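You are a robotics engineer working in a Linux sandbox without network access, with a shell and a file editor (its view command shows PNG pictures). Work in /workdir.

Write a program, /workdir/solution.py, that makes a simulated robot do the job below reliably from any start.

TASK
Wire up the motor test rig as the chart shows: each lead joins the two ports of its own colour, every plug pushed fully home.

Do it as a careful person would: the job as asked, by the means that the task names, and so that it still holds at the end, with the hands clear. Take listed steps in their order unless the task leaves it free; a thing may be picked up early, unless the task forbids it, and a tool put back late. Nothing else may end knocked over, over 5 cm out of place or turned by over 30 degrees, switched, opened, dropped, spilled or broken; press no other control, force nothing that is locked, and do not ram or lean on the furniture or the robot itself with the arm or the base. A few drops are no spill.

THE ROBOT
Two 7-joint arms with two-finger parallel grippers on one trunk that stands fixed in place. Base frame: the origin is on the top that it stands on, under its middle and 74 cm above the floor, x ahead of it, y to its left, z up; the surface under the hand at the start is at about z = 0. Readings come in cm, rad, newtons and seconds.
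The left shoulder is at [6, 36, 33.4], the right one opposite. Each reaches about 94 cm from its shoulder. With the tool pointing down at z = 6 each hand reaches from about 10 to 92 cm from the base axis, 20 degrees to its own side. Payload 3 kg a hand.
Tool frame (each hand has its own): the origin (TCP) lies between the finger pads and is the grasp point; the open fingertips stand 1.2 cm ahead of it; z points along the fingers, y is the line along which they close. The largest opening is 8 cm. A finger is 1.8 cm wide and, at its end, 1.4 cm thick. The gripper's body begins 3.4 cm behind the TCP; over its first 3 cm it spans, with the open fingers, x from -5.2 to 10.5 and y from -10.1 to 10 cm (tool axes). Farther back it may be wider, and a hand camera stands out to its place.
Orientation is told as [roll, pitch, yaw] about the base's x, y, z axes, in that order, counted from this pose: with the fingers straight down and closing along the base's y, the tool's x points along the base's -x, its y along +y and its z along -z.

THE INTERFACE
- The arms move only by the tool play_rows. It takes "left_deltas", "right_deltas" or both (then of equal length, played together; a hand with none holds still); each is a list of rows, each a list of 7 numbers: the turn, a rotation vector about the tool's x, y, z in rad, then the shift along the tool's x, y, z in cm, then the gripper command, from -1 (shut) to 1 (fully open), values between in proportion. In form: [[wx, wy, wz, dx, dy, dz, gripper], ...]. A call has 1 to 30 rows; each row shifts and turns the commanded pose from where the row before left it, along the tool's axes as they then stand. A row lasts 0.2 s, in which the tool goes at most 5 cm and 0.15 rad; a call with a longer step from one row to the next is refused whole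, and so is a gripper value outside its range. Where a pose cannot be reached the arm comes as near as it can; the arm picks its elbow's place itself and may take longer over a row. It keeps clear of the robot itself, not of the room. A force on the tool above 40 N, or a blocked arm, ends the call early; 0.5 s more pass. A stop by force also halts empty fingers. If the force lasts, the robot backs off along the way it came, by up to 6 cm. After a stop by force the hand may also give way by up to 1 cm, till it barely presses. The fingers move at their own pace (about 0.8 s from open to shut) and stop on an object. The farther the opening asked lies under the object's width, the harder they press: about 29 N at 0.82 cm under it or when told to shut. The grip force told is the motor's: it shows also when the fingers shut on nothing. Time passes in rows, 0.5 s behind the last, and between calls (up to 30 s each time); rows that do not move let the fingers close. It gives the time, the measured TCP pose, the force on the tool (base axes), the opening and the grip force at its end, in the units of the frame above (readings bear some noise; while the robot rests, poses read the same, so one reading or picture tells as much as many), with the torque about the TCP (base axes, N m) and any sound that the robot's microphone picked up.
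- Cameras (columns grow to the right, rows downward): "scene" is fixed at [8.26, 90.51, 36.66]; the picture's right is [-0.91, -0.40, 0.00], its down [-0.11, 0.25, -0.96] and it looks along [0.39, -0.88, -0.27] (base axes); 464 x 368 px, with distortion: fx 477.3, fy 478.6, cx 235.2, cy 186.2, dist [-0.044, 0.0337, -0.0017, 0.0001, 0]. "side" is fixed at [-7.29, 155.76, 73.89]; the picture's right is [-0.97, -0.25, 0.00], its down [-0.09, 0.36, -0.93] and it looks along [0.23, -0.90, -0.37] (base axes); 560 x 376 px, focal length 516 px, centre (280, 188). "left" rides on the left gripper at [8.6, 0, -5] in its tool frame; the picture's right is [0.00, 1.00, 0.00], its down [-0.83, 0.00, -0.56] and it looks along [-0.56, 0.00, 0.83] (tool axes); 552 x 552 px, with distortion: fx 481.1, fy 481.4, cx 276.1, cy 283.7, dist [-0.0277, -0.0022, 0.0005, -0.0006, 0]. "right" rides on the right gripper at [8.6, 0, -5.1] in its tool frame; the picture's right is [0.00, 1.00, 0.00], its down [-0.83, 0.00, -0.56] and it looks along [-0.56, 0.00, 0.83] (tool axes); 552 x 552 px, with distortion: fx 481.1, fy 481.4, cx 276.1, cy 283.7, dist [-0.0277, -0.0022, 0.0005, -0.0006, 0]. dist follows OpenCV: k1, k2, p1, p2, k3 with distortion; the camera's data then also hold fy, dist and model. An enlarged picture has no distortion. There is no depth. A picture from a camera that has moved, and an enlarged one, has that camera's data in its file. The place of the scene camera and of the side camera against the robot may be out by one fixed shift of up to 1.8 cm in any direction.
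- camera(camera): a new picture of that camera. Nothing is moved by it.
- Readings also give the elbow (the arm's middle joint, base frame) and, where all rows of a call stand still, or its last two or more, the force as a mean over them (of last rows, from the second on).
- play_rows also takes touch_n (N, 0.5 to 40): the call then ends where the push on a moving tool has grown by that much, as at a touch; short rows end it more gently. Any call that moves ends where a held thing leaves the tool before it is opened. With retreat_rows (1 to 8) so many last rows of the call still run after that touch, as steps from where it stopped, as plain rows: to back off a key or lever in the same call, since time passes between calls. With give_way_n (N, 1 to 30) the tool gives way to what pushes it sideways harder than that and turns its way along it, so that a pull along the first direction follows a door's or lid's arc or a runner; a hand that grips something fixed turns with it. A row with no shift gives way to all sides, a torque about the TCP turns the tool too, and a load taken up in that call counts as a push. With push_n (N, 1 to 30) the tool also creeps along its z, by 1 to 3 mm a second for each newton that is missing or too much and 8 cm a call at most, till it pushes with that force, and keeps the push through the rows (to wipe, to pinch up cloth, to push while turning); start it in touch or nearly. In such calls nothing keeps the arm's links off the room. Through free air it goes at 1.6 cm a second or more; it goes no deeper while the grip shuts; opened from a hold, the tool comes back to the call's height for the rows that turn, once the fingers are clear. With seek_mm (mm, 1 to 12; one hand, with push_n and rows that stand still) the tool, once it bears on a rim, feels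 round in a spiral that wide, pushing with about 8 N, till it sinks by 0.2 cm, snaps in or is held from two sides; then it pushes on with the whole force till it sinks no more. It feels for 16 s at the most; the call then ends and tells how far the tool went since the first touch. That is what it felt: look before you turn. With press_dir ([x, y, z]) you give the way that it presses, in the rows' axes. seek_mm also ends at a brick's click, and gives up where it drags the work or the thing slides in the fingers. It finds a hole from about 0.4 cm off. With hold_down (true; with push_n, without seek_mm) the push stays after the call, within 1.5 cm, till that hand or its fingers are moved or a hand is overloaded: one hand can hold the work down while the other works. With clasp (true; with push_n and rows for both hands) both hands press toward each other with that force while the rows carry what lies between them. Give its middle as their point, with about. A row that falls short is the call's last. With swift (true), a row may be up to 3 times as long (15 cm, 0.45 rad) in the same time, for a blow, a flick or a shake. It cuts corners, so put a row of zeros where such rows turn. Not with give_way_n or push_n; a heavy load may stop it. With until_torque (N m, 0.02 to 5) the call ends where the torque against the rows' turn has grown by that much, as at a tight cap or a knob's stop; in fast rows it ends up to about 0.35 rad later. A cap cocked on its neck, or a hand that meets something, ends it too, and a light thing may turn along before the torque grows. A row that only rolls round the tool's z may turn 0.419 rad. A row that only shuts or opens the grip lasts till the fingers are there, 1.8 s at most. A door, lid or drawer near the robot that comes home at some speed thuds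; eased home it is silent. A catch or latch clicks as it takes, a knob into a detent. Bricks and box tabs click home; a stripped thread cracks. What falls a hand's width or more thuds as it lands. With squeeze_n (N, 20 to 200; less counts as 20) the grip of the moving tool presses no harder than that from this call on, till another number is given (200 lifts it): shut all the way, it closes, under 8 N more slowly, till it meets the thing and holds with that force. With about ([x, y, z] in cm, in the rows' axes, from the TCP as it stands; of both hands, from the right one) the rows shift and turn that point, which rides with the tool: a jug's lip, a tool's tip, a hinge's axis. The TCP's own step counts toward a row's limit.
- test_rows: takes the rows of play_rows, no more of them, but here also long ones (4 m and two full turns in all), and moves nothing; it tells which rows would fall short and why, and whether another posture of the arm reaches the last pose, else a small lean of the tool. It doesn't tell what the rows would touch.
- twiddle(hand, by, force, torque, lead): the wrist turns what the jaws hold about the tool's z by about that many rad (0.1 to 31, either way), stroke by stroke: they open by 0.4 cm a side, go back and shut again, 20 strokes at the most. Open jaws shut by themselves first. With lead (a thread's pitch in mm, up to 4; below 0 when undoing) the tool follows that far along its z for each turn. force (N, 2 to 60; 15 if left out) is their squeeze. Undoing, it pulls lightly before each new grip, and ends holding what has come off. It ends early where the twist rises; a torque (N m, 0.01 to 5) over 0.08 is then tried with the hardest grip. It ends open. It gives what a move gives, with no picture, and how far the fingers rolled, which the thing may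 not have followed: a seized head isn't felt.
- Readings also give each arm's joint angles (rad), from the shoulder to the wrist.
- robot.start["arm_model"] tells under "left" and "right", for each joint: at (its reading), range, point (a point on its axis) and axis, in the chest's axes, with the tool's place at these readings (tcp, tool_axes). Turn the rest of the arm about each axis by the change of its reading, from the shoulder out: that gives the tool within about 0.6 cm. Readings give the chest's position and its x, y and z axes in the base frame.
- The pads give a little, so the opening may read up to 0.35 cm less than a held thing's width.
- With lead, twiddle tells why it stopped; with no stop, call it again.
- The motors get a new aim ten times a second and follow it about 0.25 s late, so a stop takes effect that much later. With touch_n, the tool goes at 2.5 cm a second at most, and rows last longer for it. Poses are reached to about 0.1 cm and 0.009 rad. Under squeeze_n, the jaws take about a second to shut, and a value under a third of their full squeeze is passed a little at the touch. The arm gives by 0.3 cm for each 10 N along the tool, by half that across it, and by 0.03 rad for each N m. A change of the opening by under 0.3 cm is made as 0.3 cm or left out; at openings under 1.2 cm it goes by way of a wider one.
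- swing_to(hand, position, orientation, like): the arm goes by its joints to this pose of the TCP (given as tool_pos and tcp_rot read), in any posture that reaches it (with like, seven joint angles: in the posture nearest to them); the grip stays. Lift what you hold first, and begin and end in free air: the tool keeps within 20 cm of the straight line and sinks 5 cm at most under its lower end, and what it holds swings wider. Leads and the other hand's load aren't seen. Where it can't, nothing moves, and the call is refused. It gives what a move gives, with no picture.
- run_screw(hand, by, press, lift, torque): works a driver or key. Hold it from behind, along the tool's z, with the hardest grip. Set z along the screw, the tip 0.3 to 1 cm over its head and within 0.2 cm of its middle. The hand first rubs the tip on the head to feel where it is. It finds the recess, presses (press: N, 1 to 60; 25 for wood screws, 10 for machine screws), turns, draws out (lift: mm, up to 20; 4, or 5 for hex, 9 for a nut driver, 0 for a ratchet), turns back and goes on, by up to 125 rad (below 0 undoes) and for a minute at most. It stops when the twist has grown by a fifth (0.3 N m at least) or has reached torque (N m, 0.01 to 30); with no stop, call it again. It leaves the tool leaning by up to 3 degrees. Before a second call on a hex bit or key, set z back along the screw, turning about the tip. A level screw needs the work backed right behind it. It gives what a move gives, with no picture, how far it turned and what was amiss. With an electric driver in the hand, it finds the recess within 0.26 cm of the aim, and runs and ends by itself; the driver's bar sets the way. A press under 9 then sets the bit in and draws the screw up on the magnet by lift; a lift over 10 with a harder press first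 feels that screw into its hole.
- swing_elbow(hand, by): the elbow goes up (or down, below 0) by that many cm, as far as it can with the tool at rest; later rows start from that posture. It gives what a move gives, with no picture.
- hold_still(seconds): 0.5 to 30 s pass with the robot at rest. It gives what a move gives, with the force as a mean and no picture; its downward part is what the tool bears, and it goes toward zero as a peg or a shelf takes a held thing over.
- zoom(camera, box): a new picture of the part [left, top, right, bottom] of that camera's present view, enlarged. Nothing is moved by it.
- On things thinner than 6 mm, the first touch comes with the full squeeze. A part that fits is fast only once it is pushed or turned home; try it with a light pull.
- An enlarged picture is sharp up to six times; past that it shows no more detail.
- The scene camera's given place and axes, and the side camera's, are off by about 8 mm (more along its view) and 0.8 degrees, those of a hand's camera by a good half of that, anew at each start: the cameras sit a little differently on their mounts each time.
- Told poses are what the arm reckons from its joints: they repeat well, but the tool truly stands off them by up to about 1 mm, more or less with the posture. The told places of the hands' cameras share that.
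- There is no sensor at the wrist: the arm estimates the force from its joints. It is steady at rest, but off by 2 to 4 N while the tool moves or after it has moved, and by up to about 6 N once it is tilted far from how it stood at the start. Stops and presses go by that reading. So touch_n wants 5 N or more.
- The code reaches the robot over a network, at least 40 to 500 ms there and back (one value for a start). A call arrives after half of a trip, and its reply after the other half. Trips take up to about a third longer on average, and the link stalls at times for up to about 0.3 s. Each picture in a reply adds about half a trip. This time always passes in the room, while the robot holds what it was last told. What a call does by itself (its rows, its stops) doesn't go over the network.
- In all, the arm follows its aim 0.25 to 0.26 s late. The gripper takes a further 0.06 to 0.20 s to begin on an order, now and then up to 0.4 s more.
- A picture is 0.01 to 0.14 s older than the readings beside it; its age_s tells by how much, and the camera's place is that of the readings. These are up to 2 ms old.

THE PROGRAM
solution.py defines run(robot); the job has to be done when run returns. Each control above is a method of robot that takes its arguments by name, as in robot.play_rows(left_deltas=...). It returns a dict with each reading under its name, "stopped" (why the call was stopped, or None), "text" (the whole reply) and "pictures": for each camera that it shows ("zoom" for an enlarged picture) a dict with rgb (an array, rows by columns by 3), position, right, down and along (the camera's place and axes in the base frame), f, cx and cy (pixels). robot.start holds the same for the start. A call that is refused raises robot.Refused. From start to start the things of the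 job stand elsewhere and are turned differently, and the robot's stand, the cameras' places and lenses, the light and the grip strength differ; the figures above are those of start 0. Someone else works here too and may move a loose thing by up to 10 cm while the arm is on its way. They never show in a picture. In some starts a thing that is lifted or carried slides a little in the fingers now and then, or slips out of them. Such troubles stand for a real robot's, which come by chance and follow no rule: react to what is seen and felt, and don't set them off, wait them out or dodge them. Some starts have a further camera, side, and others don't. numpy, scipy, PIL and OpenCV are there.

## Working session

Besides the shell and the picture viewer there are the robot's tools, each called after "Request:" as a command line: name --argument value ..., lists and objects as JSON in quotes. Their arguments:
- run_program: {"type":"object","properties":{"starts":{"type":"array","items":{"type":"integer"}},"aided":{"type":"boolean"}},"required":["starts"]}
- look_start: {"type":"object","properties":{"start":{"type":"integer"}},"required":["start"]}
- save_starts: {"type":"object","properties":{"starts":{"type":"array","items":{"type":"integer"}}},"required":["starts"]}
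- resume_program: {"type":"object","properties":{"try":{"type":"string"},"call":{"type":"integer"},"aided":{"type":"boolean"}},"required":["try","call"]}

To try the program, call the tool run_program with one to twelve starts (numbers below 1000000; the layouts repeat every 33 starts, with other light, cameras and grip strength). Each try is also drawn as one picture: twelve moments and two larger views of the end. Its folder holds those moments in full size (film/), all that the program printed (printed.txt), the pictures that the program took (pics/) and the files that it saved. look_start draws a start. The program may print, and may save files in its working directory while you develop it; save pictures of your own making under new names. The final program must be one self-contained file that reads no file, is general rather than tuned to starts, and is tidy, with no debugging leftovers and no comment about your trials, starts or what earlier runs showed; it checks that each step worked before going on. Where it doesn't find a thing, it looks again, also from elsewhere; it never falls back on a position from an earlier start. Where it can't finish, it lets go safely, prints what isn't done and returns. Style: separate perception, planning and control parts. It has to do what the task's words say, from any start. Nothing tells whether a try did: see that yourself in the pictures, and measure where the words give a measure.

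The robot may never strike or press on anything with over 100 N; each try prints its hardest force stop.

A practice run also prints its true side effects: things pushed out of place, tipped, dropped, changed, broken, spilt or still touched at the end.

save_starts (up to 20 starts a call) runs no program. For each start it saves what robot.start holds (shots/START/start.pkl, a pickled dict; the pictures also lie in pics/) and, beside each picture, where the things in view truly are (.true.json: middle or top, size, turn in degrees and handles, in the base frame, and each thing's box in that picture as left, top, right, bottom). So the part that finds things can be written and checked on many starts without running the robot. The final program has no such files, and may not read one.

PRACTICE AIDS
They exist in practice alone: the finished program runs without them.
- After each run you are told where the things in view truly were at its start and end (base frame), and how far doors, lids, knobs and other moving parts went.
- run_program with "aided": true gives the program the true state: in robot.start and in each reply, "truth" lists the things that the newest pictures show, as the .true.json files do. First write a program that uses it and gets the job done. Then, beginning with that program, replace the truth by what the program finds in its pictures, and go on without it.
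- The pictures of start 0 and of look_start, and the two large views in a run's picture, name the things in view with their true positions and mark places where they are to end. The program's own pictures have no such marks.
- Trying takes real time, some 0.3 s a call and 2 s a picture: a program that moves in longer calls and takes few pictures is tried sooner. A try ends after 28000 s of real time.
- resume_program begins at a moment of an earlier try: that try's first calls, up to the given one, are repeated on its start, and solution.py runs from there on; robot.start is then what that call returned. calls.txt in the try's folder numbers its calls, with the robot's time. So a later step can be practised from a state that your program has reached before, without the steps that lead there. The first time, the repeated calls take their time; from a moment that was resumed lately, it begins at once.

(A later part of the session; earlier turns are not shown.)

Request:
run_program --starts '[185,186,187,188,189,190,191,192,193,194,195,196]' --aided true

```text
start 185: the program ran to its end; ended at 1853 s after 904 calls; force stops 1, the hardest at 40 N; side effects: none; picture: runs/101_start185/film.png
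truly, at the start (base frame, cm): red lead middle [36.6, 33.6, 0.3]; red plug middle [35.7, 25.7, 0.6], turned -168.0 degrees; red plug middle [40.1, 26.4, 0.6], turned -168.0 degrees; black lead middle [29.5, 32.1, 0.3]; black plug middle [27.0, 24.5, 0.6], turned 179.0 degrees; black plug middle [31.4, 24.3, 0.6], turned 180.0 degrees; blue lead middle [39.1, -28.6, 0.3]; blue plug middle [35.6, -21.4, 0.6], turned -168.0 degrees; blue plug middle [40.0, -20.6, 0.6], turned -169.0 degrees; yellow lead middle [26.9, -27.9, 0.3]; yellow plug middle [27.4, -20.0, 0.6], turned 162.0 degrees; yellow plug middle [31.5, -21.4, 0.6], turned 162.0 degrees; orange lead middle [8.9, -18.3, 0.3]; orange plug middle [9.4, -10.4, 0.6], turned 162.0 degrees; orange plug middle [13.5, -11.8, 0.6], turned 162.0 degrees; white lead middle [19.3, 32.7, 0.3]
truly, at the end (base frame, cm): red lead middle [28.6, 11.2, 6.6]; red plug middle [24.2, 13.1, 4.0], turned -90.0 degrees; red plug middle [31.2, 6.9, 3.7], turned 95.0 degrees; black lead middle [28.3, 10.8, 7.9]; black plug middle [34.8, 6.9, 3.7], turned -29.0 degrees; black plug middle [24.2, 15.5, 4.0], turned 150.0 degrees; blue lead middle [38.7, -3.2, 8.0]; blue plug middle [35.5, 0.3, 3.7], turned -180.0 degrees; blue plug middle [35.5, -5.6, 3.7], turned 136.0 degrees; yellow lead middle [36.0, -1.2, 7.3]; yellow plug middle [32.7, -5.6, 3.7], turned -91.0 degrees; yellow plug middle [32.7, 0.3, 3.7], turned 135.0 degrees; orange lead middle [32.9, -3.4, 8.3]; orange plug middle [29.9, 0.3, 3.7], turned -152.0 degrees; orange plug middle [29.9, -5.6, 3.7], turned 93.0 degrees; white lead middle [25.4, 6.6, 6.8]
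12 [] 268 MB #661 red: plug does not look home / #744 black: plug does not look home

start 186: the program ran to its end; ended at 1499 s after 816 calls; force stops 0; side effects: none; picture: runs/101_start186/film.png
truly, at the start (base frame, cm): red lead middle [43.6, 27.7, 0.3]; red plug middle [40.1, 20.6, 0.6], turned 172.0 degrees; red plug middle [44.4, 19.8, 0.6], turned 172.0 degrees; black lead middle [20.4, 21.0, 0.3]; black plug middle [19.6, 13.1, 0.6], turned -168.0 degrees; black plug middle [24.0, 13.9, 0.6], turned -167.0 degrees; blue lead middle [45.0, -26.9, 0.3]; blue plug middle [41.2, -19.9, 0.6], turned -165.0 degrees; blue plug middle [45.5, -19.0, 0.6], turned -166.0 degrees; yellow lead middle [33.7, -29.4, 0.3]; yellow plug middle [31.1, -21.9, 0.6], turned -176.0 degrees; yellow plug middle [35.5, -21.7, 0.6], turned -176.0 degrees; orange lead middle [20.9, -19.7, 0.3]; orange plug middle [22.7, -12.0, 0.6], turned 152.0 degrees; orange plug middle [26.6, -14.2, 0.6], turned 152.0 degrees; white lead middle [10.6, 16.8, 0.3]
truly, at the end (base frame, cm): red lead middle [33.3, 11.3, 10.6]; red plug middle [29.2, 13.1, 4.0], turned 125.0 degrees; red plug middle [36.2, 6.9, 3.7], turned 88.0 degrees; black lead middle [35.3, 12.5, 10.0]; black plug middle [29.2, 15.5, 4.0], turned 163.0 degrees; black plug middle [39.8, 6.9, 3.7], turned 62.0 degrees; blue lead middle [43.6, -1.2, 8.8]; blue plug middle [40.5, -5.6, 3.7], turned -90.0 degrees; blue plug middle [40.5, 0.3, 3.7], turned 134.0 degrees; yellow lead middle [39.2, -2.5, 10.6]; yellow plug middle [37.7, -5.6, 3.7], turned -1.0 degrees; yellow plug middle [37.7, 0.3, 3.7], turned 151.0 degrees; orange lead middle [35.9, -3.7, 10.5]; orange plug middle [34.9,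 0.3, 3.7], turned 177.0 degrees; orange plug middle [34.9, -5.6, 3.7], turned 75.0 degrees; white lead middle [28.4, 2.9, 9.7]
12 [] 265 MB #366 G / #694 G

start 187: the program ran to its end; ended at 1909 s after 889 calls; force stops 0; side effects: none; picture: runs/101_start187/film.png
truly, at the start (base frame, cm): red lead middle [42.9, 30.6, 0.3]; red plug middle [42.3, 22.6, 0.6], turned -166.0 degrees; red plug middle [46.6, 23.5, 0.6], turned -166.0 degrees; black lead middle [33.0, 30.2, 0.3]; black plug middle [31.2, 22.4, 0.6], turned -175.0 degrees; black plug middle [35.6, 22.6, 0.6], turned -174.0 degrees; blue lead middle [42.3, -28.4, 0.3]; yellow lead middle [32.1, -27.9, 0.3]; yellow plug middle [30.0, -20.3, 0.6], turned -178.0 degrees; yellow plug middle [34.4, -20.3, 0.6], turned -179.0 degrees; orange lead middle [19.1, -25.5, 0.3]; orange plug middle [17.8, -17.6, 0.6], turned 175.0 degrees; orange plug middle [22.2, -18.1, 0.6], turned 175.0 degrees; white lead middle [26.3, 33.3, 0.3]; white plug middle [22.2, 26.7, 0.6], turned -145.0 degrees; white plug middle [26.5, 25.5, 0.6], turned -179.0 degrees
truly, at the end (base frame, cm): red lead middle [33.6, 9.4, 10.7]; red plug middle [29.2, 13.1, 4.0], turned -88.0 degrees; red plug middle [36.2, 6.9, 3.7], turned 135.0 degrees; black lead middle [33.4, 9.6, 9.0]; black plug middle [39.8, 6.9, 3.7], turned -137.0 degrees; black plug middle [29.2, 15.5, 4.0], turned 0.0 degrees; blue lead middle [43.3, -2.4, 6.3]; blue plug middle [40.5, -5.6, 3.7], turned 41.0 degrees; blue plug middle [40.5, 0.3, 3.7], turned 75.0 degrees; yellow lead middle [41.1, -1.3, 8.2]; yellow plug middle [37.7, -5.6, 3.7], turned -91.0 degrees; yellow plug middle [37.7, 0.3, 3.7], turned 135.0 degrees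; orange lead middle [37.8, -2.9, 9.2]; orange plug middle [34.9, 0.3, 3.7], turned -179.0 degrees; orange plug middle [34.9, -5.6, 3.7], turned 76.0 degrees; white lead middle [31.0, 0.0, 7.6]
12 [] 261 MB #95 blue: plug sits badly in fingers

start 188: the program ran to its end; ended at 2070 s after 1257 calls; force stops 3, the hardest at 40 N; side effects: none; picture: runs/101_start188/film.png
truly, at the start (base frame, cm): red lead middle [42.0, 32.1, 0.3]; red plug middle [39.8, 24.5, 0.6], turned -178.0 degrees; red plug middle [44.2, 24.4, 0.6], turned -178.0 degrees; black lead middle [34.4, 32.7, 0.3]; black plug middle [31.9, 25.1, 0.6], turned 180.0 degrees; black plug middle [36.3, 25.0, 0.6], turned -180.0 degrees; blue lead middle [46.7, -21.1, 0.3]; blue plug middle [41.9, -14.8, 0.6], turned -151.0 degrees; blue plug middle [45.9, -13.1, 0.6], turned -151.0 degrees; yellow lead middle [34.5, -27.0, 0.3]; yellow plug middle [30.3, -20.3, 0.6], turned -162.0 degrees; orange lead middle [24.3, -23.1, 0.3]; orange plug middle [20.8, -15.9, 0.6], turned -168.0 degrees; orange plug middle [25.1, -15.1, 0.6], turned -168.0 degrees; white lead middle [13.7, 18.2, 0.3]; white plug middle [12.7, 10.5, 0.6], turned -120.0 degrees
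truly, at the end (base frame, cm): red lead middle [33.9, 9.0, 5.0]; red plug middle [29.2, 13.1, 4.0], turned 154.0 degrees; red plug middle [36.2, 6.9, 3.9], turned -73.0 degrees; black lead middle [35.4, 12.6, 9.2]; black plug middle [39.8, 6.9, 3.7], turned -29.0 degrees; black plug middle [29.2, 15.5, 4.0], turned 150.0 degrees; blue lead middle [43.9, -1.5, 7.0]; blue plug middle [40.5, -5.6, 3.7], turned -90.0 degrees; blue plug middle [40.5, 0.3, 3.7], turned 134.0 degrees; yellow lead middle [40.4, -2.4, 8.9]; yellow plug middle [37.7, -5.6, 3.7], turned 28.0 degrees; yellow plug middle [37.7, 0.3, 3.7], turned -180.0 degrees; orange lead middle [37.5, -1.3, 8.8]; orange plug middle [34.9, -5.6, 3.7], turned -2.0 degrees; orange plug middle [34.9, 0.3, 3.7], turned -165.0 degrees; white lead middle [30.6, 0.5, 8.9]
12 [] 299 MB #100 blue: plug does not look home / #153 blue: NG / #285 G / #675 red: something is in fingers' way / #733 red: something is in fingers' way / #790 red: NG / #885 red: plug does not look home / #924 red: a plug stands 0.17 cm high / #943 red: plug does not look home / #996 black: plug does not look home / #1033 red: a plug stands 0.22 cm high / #1060 red: plug does not look home / #1181 red: a plug stands 0.30 cm high

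start 189: the program ran to its end; ended at 1573 s after 890 calls; force stops 0; side effects: none; picture: runs/101_start189/film.png
truly, at the start (base frame, cm): red lead middle [47.4, 33.1, 0.3]; red plug middle [42.1, 27.2, 0.6], turned 66.0 degrees; red plug middle [46.1, 25.2, 0.6], turned 155.0 degrees; black lead middle [41.1, 28.3, 0.3]; black plug middle [35.7, 22.4, 0.6], turned 155.0 degrees; black plug middle [39.6, 20.5, 0.6], turned 156.0 degrees; blue lead middle [44.7, -24.3, 0.3]; blue plug middle [40.2, -17.7, 0.6], turned -159.0 degrees; blue plug middle [44.3, -16.3, 0.6], turned -160.0 degrees; yellow lead middle [30.5, -24.9, 0.3]; yellow plug middle [30.1, -17.0, 0.6], turned 168.0 degrees; yellow plug middle [34.4, -18.0, 0.6], turned 168.0 degrees; orange lead middle [11.3, -18.2, 0.3]; orange plug middle [11.6, -10.2, 0.6], turned 164.0 degrees; orange plug middle [15.8, -11.6, 0.6], turned 164.0 degrees; white lead middle [20.8, 30.9, 0.3]
truly, at the end (base frame, cm): red lead middle [35.5, 11.7, 6.4]; red plug middle [29.2, 13.1, 4.0], turned -95.0 degrees; red plug middle [36.2, 6.9, 3.7], turned 59.0 degrees; black lead middle [34.0, 9.2, 7.0]; black plug middle [29.2, 15.5, 4.0], turned -166.0 degrees; black plug middle [39.8, 6.9, 3.7], turned 60.0 degrees; blue lead middle [43.9, -1.6, 8.7]; blue plug middle [40.5, -5.6, 3.7], turned -93.0 degrees; blue plug middle [40.5, 0.3, 3.7], turned 133.0 degrees; yellow lead middle [39.4, -4.0, 10.0]; yellow plug middle [37.7, 0.3, 3.7], turned -171.0 degrees; yellow plug middle [37.7, -5.6, 3.7], turned 91.0 degrees; orange lead middle [37.5, -2.4, 10.1]; orange plug middle [34.9, 0.3, 3.7], turned -45.0 degrees; orange plug middle [34.9, -5.6, 3.7], turned 47.0 degrees;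 white lead middle [31.0, 0.5, 8.6]
12 [] 256 MB #764 black: plug does not look home

start 190: the program ran to its end; ended at 1409 s after 801 calls; force stops 0; side effects: none; picture: runs/101_start190/film.png
truly, at the start (base frame, cm): red lead middle [41.6, 27.8, 0.3]; red plug middle [40.6, 20.0, 0.6], turned -169.0 degrees; red plug middle [45.0, 20.6, 0.6], turned -169.0 degrees; black lead middle [34.3, 28.4, 0.3]; black plug middle [31.2, 21.1, 0.6], turned 174.0 degrees; black plug middle [35.6, 20.6, 0.6], turned 175.0 degrees; blue lead middle [44.3, -34.4, 0.3]; blue plug middle [39.5, -28.0, 0.6], turned -157.0 degrees; blue plug middle [43.7, -26.4, 0.6], turned -158.0 degrees; yellow lead middle [33.1, -30.1, 0.3]; yellow plug middle [30.2, -22.7, 0.6], turned -173.0 degrees; yellow plug middle [34.6, -22.2, 0.6], turned -173.0 degrees; orange lead middle [20.2, -23.2, 0.3]; orange plug middle [19.9, -15.2, 0.6], turned 168.0 degrees; orange plug middle [24.2, -16.2, 0.6], turned 168.0 degrees; white lead middle [15.9, 19.5, 0.3]
truly, at the end (base frame, cm): red lead middle [34.2, 6.1, 9.5]; red plug middle [29.2, 8.1, 4.0], turned -90.0 degrees; red plug middle [36.2, 1.9, 3.7], turned 151.0 degrees; black lead middle [36.3, 7.8, 7.9]; black plug middle [39.8, 1.9, 3.7], turned 16.0 degrees; black plug middle [29.2, 10.5, 4.0], turned 58.0 degrees; blue lead middle [43.5, -6.4, 9.4]; blue plug middle [40.5, -10.6, 3.7], turned -121.0 degrees; blue plug middle [40.5, -4.7, 3.7], turned 135.0 degrees; yellow lead middle [36.9, -7.8, 7.5]; yellow plug middle [37.7, -10.6, 3.7], turned 0.0 degrees; yellow plug middle [37.7, -4.7, 3.7], turned 165.0 degrees; orange lead middle [35.0, -5.8, 5.7]; orange plug middle [34.9, -10.6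, 3.7], turned 45.0 degrees; orange plug middle [34.9, -4.7, 3.7], turned 91.0 degrees; white lead middle [30.6, -2.8, 5.1]
12 [] 289 MB

start 191: the program ran to its end; ended at 1685 s after 999 calls; force stops 0; side effects: none; picture: runs/101_start191/film.png
truly, at the start (base frame, cm): red lead middle [45.1, 33.6, 0.3]; red plug middle [44.6, 25.7, 0.6], turned -166.0 degrees; red plug middle [48.9, 26.6, 0.6], turned -166.0 degrees; black lead middle [35.3, 30.0, 0.3]; black plug middle [31.7, 22.9, 0.6], turned 171.0 degrees; black plug middle [36.0, 22.1, 0.6], turned 172.0 degrees; blue lead middle [40.2, -24.1, 0.3]; blue plug middle [40.0, -16.1, 0.6], turned 168.0 degrees; blue plug middle [44.2, -17.2, 0.6], turned 167.0 degrees; yellow lead middle [32.1, -26.3, 0.3]; yellow plug middle [31.8, -18.3, 0.6], turned 167.0 degrees; yellow plug middle [36.1, -19.4, 0.6], turned 167.0 degrees; orange lead middle [21.5, -18.4, 0.3]; orange plug middle [16.1, -12.6, 0.6], turned -152.0 degrees; orange plug middle [20.0, -10.6, 0.6], turned -152.0 degrees; white lead middle [19.7, 25.2, 0.3]
truly, at the end (base frame, cm): red lead middle [34.7, 11.0, 5.8]; red plug middle [29.2, 13.1, 4.0], turned -117.0 degrees; red plug middle [36.2, 6.9, 3.7], turned 46.0 degrees; black lead middle [33.3, 10.6, 6.5]; black plug middle [39.8, 6.9, 3.7], turned 1.0 degrees; black plug middle [29.2, 15.5, 4.0], turned -179.0 degrees; blue lead middle [43.7, -1.3, 8.8]; blue plug middle [40.5, -5.6, 3.7], turned -75.0 degrees; blue plug middle [40.5, 0.3, 3.7], turned 136.0 degrees; yellow lead middle [40.7, -2.8, 8.9]; yellow plug middle [37.7, 0.3, 3.7], turned -135.0 degrees; yellow plug middle [37.7, -5.6, 3.7], turned 90.0 degrees; orange lead middle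 [37.2, -3.0, 9.9]; orange plug middle [34.9, 0.3, 3.7], turned -120.0 degrees; orange plug middle [34.9, -5.6, 3.7], turned 46.0 degrees; white lead middle [29.5, 0.9, 6.9]
12 [] 279 MB #660 black: left hand did not get there (stopped in row 5 (left h / #768 black: plug did not snap in

start 192: the program ran to its end; ended at 1503 s after 850 calls; force stops 0; side effects: none; picture: runs/101_start192/film.png
truly, at the start (base frame, cm): red lead middle [39.4, 31.8, 0.3]; red plug middle [40.6, 23.9, 0.6], turned -149.0 degrees; red plug middle [44.6, 25.9, 0.6], turned -157.0 degrees; black lead middle [37.2, 33.8, 0.4]; black plug middle [31.6, 28.0, 0.6], turned -39.0 degrees; black plug middle [35.6, 26.0, 0.6], turned -3.0 degrees; blue lead middle [39.2, -23.3, 0.5]; blue plug middle [39.3, -15.6, 0.6], turned 161.0 degrees; blue plug middle [43.7, -16.4, 0.6], turned 161.0 degrees; yellow lead middle [34.4, -27.2, 0.4]; yellow plug middle [30.5, -20.1, 0.6], turned -160.0 degrees; yellow plug middle [34.1, -19.6, 0.6], turned 112.0 degrees; orange lead middle [24.4, -10.4, 0.5]; orange plug middle [18.7, -4.9, 0.6], turned -145.0 degrees; orange plug middle [22.5, -2.7, 0.6], turned -147.0 degrees; white lead middle [21.9, 22.2, 0.3]
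truly, at the end (base frame, cm): red lead middle [34.3, 11.4, 7.4]; red plug middle [29.2, 13.1, 4.0], turned -90.0 degrees; red plug middle [36.2, 6.9, 3.7], turned 153.0 degrees; black lead middle [36.4, 12.9, 8.4]; black plug middle [29.2, 15.5, 4.0], turned -89.0 degrees; black plug middle [39.8, 6.9, 3.7], turned 58.0 degrees; blue lead middle [44.0, -2.3, 8.1]; blue plug middle [40.5, -5.6, 3.7], turned -46.0 degrees; blue plug middle [40.5, 0.3, 3.7], turned 120.0 degrees; yellow lead middle [36.2, -3.3, 7.1]; yellow plug middle [37.7, -5.6, 3.7], turned -30.0 degrees; yellow plug middle [37.7, 0.3, 3.7], turned -103.0 degrees; orange lead middle [36.5, -1.3, 5.8]; orange plug middle [34.9, -5.6, 3.7], turned 0.0 degrees; orange plug middle [34.9, 0.3, 3.7], turned -180.0 degrees; white lead middle [29.9, 1.0, 9.0]
12 [] 271 MB #242 yellow: NG

start 193: the program ran to its end; ended at 1858 s after 1026 calls; force stops 1, the hardest at 40 N; side effects: none; picture: runs/101_start193/film.png
truly, at the start (base frame, cm): red lead middle [40.9, 32.2, 0.3]; red plug middle [39.1, 24.5, 0.6], turned -175.0 degrees; red plug middle [43.5, 24.7, 0.6], turned -175.0 degrees; black lead middle [33.2, 32.0, 0.3]; black plug middle [31.2, 24.2, 0.6], turned -177.0 degrees; black plug middle [35.6, 24.4, 0.6], turned -176.0 degrees; blue lead middle [41.8, -22.8, 0.3]; blue plug middle [42.7, -14.9, 0.6], turned 160.0 degrees; blue plug middle [46.7, -16.6, 0.6], turned 159.0 degrees; yellow lead middle [33.3, -28.2, 0.3]; yellow plug middle [37.7, -21.6, 0.6], turned 164.0 degrees; orange lead middle [20.0, -16.6, 0.3]; orange plug middle [16.9, -9.2, 0.6], turned -171.0 degrees; orange plug middle [21.3, -8.7, 0.6], turned -172.0 degrees; white lead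 middle [21.7, 34.1, 0.3]; white plug middle [18.5, 27.1, 0.6], turned -137.0 degrees
truly, at the end (base frame, cm): red lead middle [33.7, 9.5, 10.7]; red plug middle [29.2, 13.1, 4.0], turned -61.0 degrees; red plug middle [36.2, 6.9, 3.7], turned 60.0 degrees; black lead middle [33.5, 9.7, 9.0]; black plug middle [39.8, 6.9, 3.7], turned -136.0 degrees; black plug middle [29.2, 15.5, 4.0], turned 15.0 degrees; blue lead middle [42.9, -0.9, 4.8]; blue plug middle [40.5, -5.6, 3.7], turned -1.0 degrees; blue plug middle [40.5, 0.3, 3.7], turned -47.0 degrees; yellow lead middle [40.6, -3.6, 8.3]; yellow plug middle [37.7, 0.3, 3.7], turned 180.0 degrees; yellow plug middle [37.7, -5.6, 3.7], turned 150.0 degrees; orange lead middle [37.9, -2.2, 8.5]; orange plug middle [34.9, 0.3, 3.7], turned -106.0 degrees; orange plug middle [34.9, -5.6, 3.7], turned 165.0 degrees; white lead middle [28.7, 4.3, 5.9]
12 [] 277 MB #135 G / #140 G / #150 blue: NG / #169 blue: a plug is out of its port again / #743 red: NG / #778 white: a plug stands 0.10 cm high

start 194: the program ran to its end; ended at 1694 s after 1034 calls; force stops 0; side effects: none; picture: runs/101_start194/film.png
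truly, at the start (base frame, cm): red lead middle [42.9, 25.3, 0.3]; red plug middle [44.1, 17.4, 0.6], turned -154.0 degrees; red plug middle [48.1, 19.2, 0.6], turned -154.0 degrees; black lead middle [36.7, 31.3, 0.3]; black plug middle [34.4, 23.6, 0.6], turned -179.0 degrees; black plug middle [38.8, 23.6, 0.6], turned -179.0 degrees; blue lead middle [53.5, -19.8, 0.3]; blue plug middle [47.3, -14.7, 0.6], turned -143.0 degrees; blue plug middle [50.9, -12.2, 0.6], turned -144.0 degrees; yellow lead middle [37.1, -22.3, 0.3]; yellow plug middle [34.8, -14.7, 0.6], turned -177.0 degrees; orange lead middle [30.8, -24.9, 0.3]; orange plug middle [24.7, -19.8, 0.6], turned -144.0 degrees; orange plug middle [28.3, -17.3, 0.6], turned -144.0 degrees; white lead middle [24.2, 31.5, 0.3]; white plug middle [18.1, 26.7, 0.6], turned -165.0 degrees
truly, at the end (base frame, cm): red lead middle [32.4, 10.3, 8.2]; red plug middle [29.2, 13.1, 4.0], turned -73.0 degrees; red plug middle [36.2, 6.9, 3.7], turned -120.0 degrees; black lead middle [33.6, 9.5, 9.6]; black plug middle [39.8, 6.9, 3.7], turned -135.0 degrees; black plug middle [29.2, 15.5, 4.0], turned 1.0 degrees; blue lead middle [43.2, -3.5, 9.0]; blue plug middle [40.5, -5.6, 3.7], turned -59.0 degrees; blue plug middle [40.5, 0.3, 3.7], turned 47.0 degrees; yellow lead middle [40.9, -1.1, 8.5]; yellow plug middle [37.7, -5.6, 3.7], turned -91.0 degrees; yellow plug middle [37.7, 0.3, 3.7], turned 135.0 degrees; orange lead middle [35.7, 0.0, 5.8]; orange plug middle [34.9, -5.6, 3.7], turned 0.0 degrees; orange plug middle [34.9, 0.3, 3.7], turned 106.0 degrees; white lead middle [31.3, 0.7, 9.3]
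12 [] 307 MB #78 blue: NG / #512 white: NG / #695 red: NG / #887 black: plug does not look home

start 195: the program ran to its end; ended at 1533 s after 902 calls; force stops 0; side effects: none; picture: runs/101_start195/film.png
truly, at the start (base frame, cm): red lead middle [45.9, 28.4, 0.3]; red plug middle [41.0, 22.2, 0.6], turned 160.0 degrees; red plug middle [45.0, 20.5, 0.6], turned 160.0 degrees; black lead middle [32.3, 32.5, 0.3]; black plug middle [31.8, 24.5, 0.6], turned -167.0 degrees; black plug middle [36.1, 25.4, 0.6], turned -166.0 degrees; blue lead middle [42.7, -23.9, 0.3]; blue plug middle [43.8, -16.0, 0.6], turned -171.0 degrees; yellow lead middle [34.3, -23.5, 0.3]; yellow plug middle [31.4, -16.1, 0.6], turned -173.0 degrees; orange lead middle [21.2, -24.2, 0.3]; orange plug middle [20.4, -16.3, 0.6], turned 172.0 degrees; orange plug middle [24.7, -17.0, 0.6], turned 172.0 degrees; white lead middle [23.3, 19.4, 0.3]; white plug middle [17.8, 14.2, 0.6], turned -93.0 degrees; white plug middle [21.4, 11.8, 0.6], turned -41.0 degrees
truly, at the end (base frame, cm): red lead middle [34.5, 11.5, 8.4]; red plug middle [29.2, 13.1, 4.0], turned -90.0 degrees; red plug middle [36.2, 6.9, 3.8], turned 63.0 degrees; black lead middle [34.6, 11.7, 9.4]; black plug middle [39.8, 6.9, 3.7], turned -28.0 degrees; black plug middle [29.2, 15.5, 4.0], turned 135.0 degrees; blue lead middle [44.1, -2.8, 8.6]; blue plug middle [40.5, -5.6, 3.7], turned -32.0 degrees; blue plug middle [40.5, 0.3, 3.7], turned 120.0 degrees; yellow lead middle [40.7, -0.9, 7.9]; yellow plug middle [37.7, -5.6, 3.7], turned -90.0 degrees; yellow plug middle [37.7, 0.3, 3.7], turned 90.0 degrees; orange lead middle [37.9, -1.4, 8.0]; orange plug middle [34.9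, 0.3, 3.7], turned -150.0 degrees; orange plug middle [34.9, -5.6, 3.7], turned -180.0 degrees; white lead middle [31.3, 0.7, 8.8]
12 [] 284 MB #226 yellow: left hand did not get there (stopped in row 6 (left  / #516 TREE / #691 black: left hand did not get there (stopped in row 4 (left h

start 196: the program ran to its end; ended at 1449 s after 916 calls; force stops 2, the hardest at 64 N; side effects: none; picture: runs/101_start196/film.png
truly, at the start (base frame, cm): red lead middle [40.0, 28.2, 0.3]; red plug middle [38.9, 20.3, 0.6], turned -128.0 degrees; red plug middle [43.2, 20.9, 0.6], turned -170.0 degrees; black lead middle [33.8, 34.9, 0.3]; black plug middle [32.6, 27.1, 0.6], turned -172.0 degrees; black plug middle [36.9, 27.6, 0.6], turned 8.0 degrees; blue lead middle [38.9, -29.8, 0.3]; blue plug middle [39.0, -21.9, 0.6], turned 165.0 degrees; blue plug middle [43.2, -23.1, 0.6], turned 165.0 degrees; yellow lead middle [33.4, -26.4, 0.3]; yellow plug middle [31.1, -18.8, 0.6], turned -178.0 degrees; yellow plug middle [35.5, -18.7, 0.6], turned -178.0 degrees; orange lead middle [12.0, -18.1, 0.3]; orange plug middle [11.0, -10.3, 0.6], turned 173.0 degrees; orange plug middle [15.3, -10.9, 0.6], turned 173.0 degrees; white lead middle [23.8, 29.0, 0.3]
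truly, at the end (base frame, cm): red lead middle [33.4, 9.6, 5.4]; red plug middle [29.2, 13.1, 4.0], turned -90.0 degrees; red plug middle [36.2, 6.9, 3.7], turned 120.0 degrees; black lead middle [34.0, 8.8, 5.5]; black plug middle [39.8, 6.9, 3.7], turned -90.0 degrees; black plug middle [29.2, 15.5, 4.0], turned 73.0 degrees; blue lead middle [43.5, -3.0, 9.3]; blue plug middle [40.5, 0.3, 3.7], turned -179.0 degrees; blue plug middle [40.5, -5.6, 3.7], turned 107.0 degrees; yellow lead middle [39.1, 0.2, 6.0]; yellow plug middle [37.7, -5.6, 3.7], turned -46.0 degrees; yellow plug middle [37.7, 0.3, 3.7], turned 108.0 degrees; orange lead middle [37.9, -1.2, 8.3]; orange plug middle [34.9, 0.3, 3.7], turned -42.0 degrees; orange plug middle [34.9, -5.6, 3.7], turned 45.0 degrees; white lead middle [28.7, 1.4, 8.0]
12 [] 275 MB #742 black: left hand did not get there (stopped in row 8 (left h
```

```bash
cd /workdir; grep -n "port 7\|joint 7\|TROUBLE\|^> seat\|^> check_p\|^> draw\|^> push_pin\|^> twist\|heard\|^> grip_anew" runs/101_start188/log.txt | awk -F: '$1>1080' | sed 's/\[[^]]*\] \[[^]]*\] *\(.\{0,60\}\)$/\1/' | cut -c1-190; echo; grep -n -B5 -A2 "force" runs/101_start196/log.txt | cut -c1-130,210-330 | head -n 40
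```

```text
1164:> push_pin_home left red>7 . 0 cpu 80
1173:> twist_home left cpu 80
1176:> grip_anew left . cpu 80
1186:> twist_home left cpu 80
1187:   #874 t1520 play l [36.26  6.91  5.35] [   0   -1 -135] w 1.04 F [-3. -1. 22.] {'push_n': 24, 'give_way_n': 2} heard: snap
1194:   port 7 
1201:TROUBLE red lead: the plug does not look home
1205:> check_ports cpu 80
1229:   port 7 
1240:   port 7 
1250:   port 7 
1258:   port 7 
1261:   port 7 
1264:   port 7 
1266:   joint 7 6 [0.17 0.66]
1267:TROUBLE red lead: a plug stands 0.17 cm high
1268:> seat_again red 7 . cpu 83
1283:   port 7 
1291:TROUBLE red lead: the plug does not look home
1344:> push_pin_home right black>11 . 0 cpu 89
1353:> twist_home right cpu 89
1354:   #985 t1707 play r [29.17 15.46  5.2 ] [ -1  -4 105] w 1.05 F [ 0. -1. 26.] {'push_n': 24, 'give_way_n': 2} heard: snap
1368:TROUBLE black lead: the plug does not look home
1372:> check_ports cpu 89
1396:   port 7 
1405:   port 7 
1413:   port 7 
1422:   port 7 
1426:   port 7 
1429:   port 7 
1431:   joint 7 6 [0.22 0.69]
1432:TROUBLE red lead: a plug stands 0.22 cm high
1433:> seat_again red 7 . cpu 91
1440:   #1039 t1781 play r [36.33  6.88  8.16] [  0   0 165] w 1.06 F [ 1.  0. -1.]  heard: pop
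1441:> push_pin_home right red>7 . 1 cpu 91
1450:> twist_home right cpu 91
1451:   #1045 t1799 play r [36.35  6.95  5.28] [  0   1 164] w 1.05 F [ 0.  2. 22.] {'push_n': 24, 'give_way_n': 2} heard: snap
1463:   port 7 
1470:TROUBLE red lead: the plug does not look home
1520:> push_pin_home left black>6 . 0 cpu 96
1529:> twist_home left cpu 96
1530:   #1101 t1905 play l [39.71  6.88  5.27] [-1 -4 60] w 1.04 F [ 0. -1. 21.] {'push_n': 24, 'give_way_n': 2} heard: snap
1551:> check_ports . cpu 97
1575:   port 7 
1601:   port 7 
1620:   port 7 
1640:   port 7 
1649:   port 7 
1658:   port 7 
1663:   joint 7 6 [0.3  0.63]
1664:TROUBLE red lead: a plug stands 0.30 cm high
1665:> seat_again red 7 . cpu 99
1679:   port 7 
1687:> check_ports . cpu 100
1710:   port 7 
1736:   port 7 
1755:   port 7 
1773:   port 7 
1782:   port 7 
1787:   port 7 
1791:   joint 7 6 [0.07 0.64]

553-   #415 t687 swin l [27.27  2.99  9.35] [ 2 -4 36] w 1.07 F [ 0. -2. -0.]  [ 1.44  0.1  -0.42  2.72 -0.08  0.36  1.72] [-0.02 
554-   #416 t688 play l [27.43  3.27  7.91] [ 1 -4 36] w 1.07 F [ 0. -2.  1.]  [ 1.42  0.15 -0.4   2.73 -0.04  0.3   1.68] [-0.02 
555-   #417 zoom {'camera': 'left', 'box': [185, 207, 362, 384]}
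556-   disc [0.08 0.07 0.  ]
557-> tap_for_slot left . cpu 43
558:   #419 t691 play l [26.93  3.25  5.58] [ 2 -4 35] w 1.07 F [-0.  1.  1.] {'touch_n': 7} [ 1.4   0.23 -0.34  2.72  0.03  0.24 d by as much as was asked 
559-   #419 tap want [ 0.07 -0.52] got [ 0.01 -0.51 -0.24] tw 0 F [-0.  1.  1.] 
560:   #421 t695 play l [27.31  3.12  5.42] [ 1 -4 36] w 1.07 F [-0.  0.  3.] {'touch_n': 7} [ 1.38  0.24 -0.34  2.71  0.04  0.24 d by as much as was asked 
561-   #421 tap want [0.07 0.08] got [0.03 0.1  0.16] tw 0 F [-0.  0.  3.] 
562-> twist_into_slot left . cpu 43
--
647-   #488 t805 swin l [33.27  2.92 10.26] [ -1  -6 123] w 1.07 F [1. 1. 1.]  [ 0.55  0.16  0.32  2.57 -0.14  0.52 -3.14] [-0.02 
648-   #489 t806 play l [33.1   3.28  8.73] [ -1  -5 123] w 1.07 F [ 1. -0.  2.]  [ 0.55  0.2   0.31  2.58 -0.19  0.47 -3.12] [-0.
649-   #490 zoom {'camera': 'left', 'box': [198, 211, 369, 382]}
650-   disc [-0.05  0.04  0.  ]
651-> tap_for_slot left . cpu 52
652:   #492 t810 play l [32.43  3.31  6.16] [  0  -5 123] w 1.07 F [-0. -0.  1.] {'touch_n': 7} [ 0.56  0.27  0.29  2.58 -0.24  0.nged by as much as was asked 
653-   #492 tap want [ 0.04 -0.65] got [-0.02 -0.64  0.06] tw 0 F [-0. -0.  1.] 
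654:   #494 t814 play l [32.94  3.4   6.  ] [ -1  -6 123] w 1.07 F [-2.  0.  2.] {'touch_n': 7} [ 0.56  0.28  0.28  2.57 -0.26  0.nged by as much as was asked 
655-   #494 tap want [ 0.04 -0.05] got [ 0.05 -0.08  0.16] tw 0 F [-2.  0.  2.] 
656-> twist_into_slot left . cpu 52
--
767-   #578 t965 swin l [19.07  6.62 10.25] [  25   23 -141] w 3.55 F [ 0. -1.  1.]  [ 0.84 -0.09  0.37  2.92 -1.59  0.46  0.19] [
768-   #579 t967 swin l [16.57 10.61  5.87] [  0  29 148] w 3.55 F [-1. -2.  2.]  [ 0.8   0.04  0.36  2.94 -2.29  0.39 -0.29] [-0.
769-   #580 zoom {'camera': 'left', 'box': [154, 161, 401, 408]}
770-   fit 48 near red [19.74  8.67  1.14] slope -29 moved [0.   0.   0.17] [-0. -0.] roll 0 fit [0.87] | err [-0.06 -0.03 -0.06] 
771-   #581 t968 play l [17.93  9.86  2.63] [  0  29 148] w 2.04 F [-1. -2.  1.]  [ 0.78  0.22  0.34  2.86 -2.41  0.49 -0.2 ] [-0.
772:   #582 t970 play l [18.41  9.52  1.53] [  0  29 148] w 2.04 F [-1. -1.  2.] {'touch_n': 12} [ 0.77  0.28  0.34  2.83 -2.44  0ssed its limit at 40 N (the readings are from after the stop) 
773-   #583 t971 play l [18.41  9.52  1.52] [  0  29 148] w 1.04 F [-1. -2.  2.]  [ 0.77  0.28  0.34  2.83 -2.44  0.52 -0.19] [-0.
774-   #584 t973 play l [20.77 11.32  8.23] [  0  29 148] w 1.04 F [-0. -0. -0.]  [ 0.7  -0.04  0.28  2.92 -2.4   0.28 -0.34] [-0.
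--
984-> measure_hold left . . cpu 74
985-   #740 zoom {'camera': 'left', 'box': [172, 288, 386, 502]}
986-   fit 62 hold black tip [ 0.05 -0.04  4.08] tilt [ 1. -0.] abs 0 moved [ 0.01 -0.02 -0.22] [ 0.01 -0.01] roll 0 fit 0.77
987-   #741 zoom {'camera': 'left', 'box': [191, 210, 354, 373]}
988-   disc [-0.01  0.06  0.  ]
989:   #742 t1255 play l [42.3   5.26 10.34] [ 0 -1 60] w 1.04 F [ 0. -0. -1.]  [ 1.25  0.26 -0.5   2.47  0.25  0.45  1.58] [-0.02 64 N (the readings are from after the stop) 
990:TROUBLE black lead: the left hand did not get there (stopped in row 8 (left hand): the force on the tool passed its limit at 6red one)
991-   SNAP recover
992-   #743 camera {'camera': 'left'}
```

```bash
cd /workdir; python3 dev/zu.py '101_start188' 7 24 6; grep -h -B3 "LEAD" runs/101*/log.txt | grep "LEAD" | cut -c1-120; grep -B4 -A10 "TREE" runs/101_start195/log.txt | cut -c1-200
```

```text
   LEAD left cut elbow [ 1.53 24.27 63.55] goal [13.26 32.75 65.06]
   LEAD left cut elbow [ 1.53 19.97 61.48] goal [ 3.88 31.81 65.71]
   LEAD left cut elbow [-8.91 12.3  50.19] goal [-7.19 24.16 60.82]
   LEAD left cut elbow [-14.22  14.14  46.79] goal [-15.93  14.13  43.73]
   LEAD left cut elbow [-14.57  13.9   45.84] goal [-14.21  15.27  48.51]
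   LEAD left cut elbow [-14.57  13.9   45.84] goal [-16.34  14.46  43.57]
   LEAD left done elbow [-0.96 35.56 65.3 ] goal [-2.12 32.68 64.85]
   LEAD left done elbow [15.58 29.97 64.03] goal [ 7.96 28.49 65.12]
   LEAD left cut elbow [25.55 40.81 59.1 ] goal [15.46 39.85 64.41]
   LEAD left cut elbow [27.23 40.87 57.72] goal [13.53 33.27 65.06]
   LEAD left cut elbow [31.88 46.99 50.  ] goal [13.12 32.56 65.08]
   LEAD left cut elbow [32.35 47.66 48.75] goal [16.22 32.55 64.22]
   LEAD left cut elbow [31.19 45.47 51.88] goal [18.95 34.08 63.31]
   LEAD left cut elbow [31.62 48.6  49.24] goal [12.3  31.79 65.16]
   LEAD left cut elbow [31.9  50.84 46.62] goal [13.92 32.34 64.86]
   LEAD left cut elbow [32.51 50.89 45.29] goal [14.64 32.42 64.68]
   LEAD left cut elbow [31.36 48.89 49.43] goal [15.57 33.16 64.49]
   LEAD left cut elbow [32.07 52.34 44.32] goal [16.71 33.7  64.16]
   LEAD left cut elbow [32.07 50.76 46.39] goal [15.62 33.1  64.47]
   LEAD left cut elbow [32.3  48.58 48.11] goal [20.68 35.25 62.56]
   LEAD left cut elbow [32.24 47.53 49.04] goal [19.87 34.34 62.91]
   LEAD left cut elbow [30.7  44.51 52.99] goal [18.84 33.68 63.33]
   LEAD left done elbow [17.36 36.12 64.01] goal [17.05 35.07 64.11]
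   LEAD left done elbow [ 7.47 39.03 65.88] goal [ 8.39 45.12 64.67]
   LEAD right done elbow [  8.75 -30.58  65.49] goal [  8.65 -30.43  65.48]
   LEAD left done elbow [ 3.04 26.76 64.57] goal [17.52 38.89 63.82]
   LEAD left cut elbow [25.24 35.82 59.78] goal [ 4.46 24.07 63.76]
   LEAD left done elbow [11.81 30.4  65.04] goal [12.06 30.88 65.08]
   LEAD left done elbow [11.34 29.4  64.93] goal [15.16 33.4  64.63]
   LEAD left done elbow [-7.43 21.99 59.67] goal [-8.58 21.74 58.92]
   LEAD left cut elbow [-3.05 10.52 51.71] goal [15.61 37.79 64.58]
   LEAD left cut elbow [-2.83 12.2  53.95] goal [ 8.74 27.29 64.77]
   LEAD left done elbow [-2.23 19.1  60.12] goal [ 1.08 21.27 62.14]
   LEAD right cut elbow [  1.67 -36.02  65.77] goal [  2.07 -36.92  65.81]
   LEAD left done elbow [13.48 29.4  64.5 ] goal [13.63 29.69 64.53]
   #513 t916 play l [20.33  5.87 16.36] [-39  67 -20] w 3.95 F [2. 1. 2.] {'touch_n': 12} [0.55 0.18 0.07 2.57 0.94 1.47 0.07] [ 1.   -0.    0.14  2.56 -2.44 -0.    0.04]  
   #514 t917 play l [20.34  5.85 16.37] [-39  67 -20] w 1.06 F [ 2. -0.  2.]  [0.55 0.18 0.07 2.57 0.94 1.47 0.07] [ 1.   -0.    0.14  2.56 -2.44 -0.    0.04]  
   #515 t918 play r [17.89  4.52 16.46] [ -24   24 -162] w 3.05 F [ 1. -0.  0.]  [0.55 0.18 0.07 2.57 0.93 1.47 0.07] [ 1.   -0.    0.14  2.56 -2.44 -0.    0.04]  
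   #516 t921 play r [16.9   1.97 20.6 ] [ -24   24 -162] w 3.05 F [ 2.  0. -1.] {'touch_n': 10} [0.55 0.18 0.07 2.57 0.93 1.47 0.07] [ 0.79 -0.22  0.27  2.72 -2.01 -0.11 -0.43]  
   TREE [[ 0.67 -0.33  0.18  2.65 -2.04 -0.36 -0.43]
 [ 0.65 -0.36  0.2   2.66 -1.55  0.25 -0.58]
 [ 0.38 -0.67  0.08  2.59 -0.3   0.98 -0.73]
 [-0.02 -0.8  -0.01  2.5  -0.01  1.45 -1.59]]
   #517 t932 swin r [21.4   1.78 28.79] [ -34   21 -168] w 3.05 F [1. 0. 0.]  [0.55 0.18 0.07 2.57 0.93 1.47 0.07] [ 0.64 -0.33  0.21  2.65 -2.04 -0.37 -0.43]  
   #518 swing_to REFUSED it found no way there; nothing moved [ 0.65 -0.36  0.2   2.66 -1.55  0.25 -0.58]
   #519 t934 play r [26.48  3.38 29.76] [-36  28 178] w 3.05 F [ 1. -1.  0.]  [0.55 0.18 0.07 2.57 0.93 1.47 0.07] [ 0.62 -0.34  0.23  2.65 -1.88 -0.16 -0.46]  
   #520 t936 play r [31.    3.35 30.84] [-39  33 166] w 3.05 F [-1.  0.  0.]  [0.55 0.18 0.07 2.57 0.93 1.47 0.07] [ 0.56 -0.36  0.29  2.64 -1.74  0.02 -0.49]  right hand out of reach, approached as f
   #521 t936 play r [31.02  3.36 30.85] [-39  33 166] w 3.05 F [-2.  0.  0.]  [0.55 0.18 0.07 2.57 0.93 1.47 0.07] [ 0.56 -0.36  0.28  2.64 -1.74  0.02 -0.49]  right hand out of reach, approached as f
   LEAD right cut elbow [  1.67 -36.02  65.77] goal [  2.07 -36.92  65.81]
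   #522 t940 swin r [ 48.55 -29.76  43.93] [-27  31  96] w 3.05 F [ 0. -0.  1.]  [0.55 0.18 0.07 2.57 0.93 1.47 0.07] [ 0.21 -0.63  0.09  2.55 -0.67  0.9  -1.17]  
```

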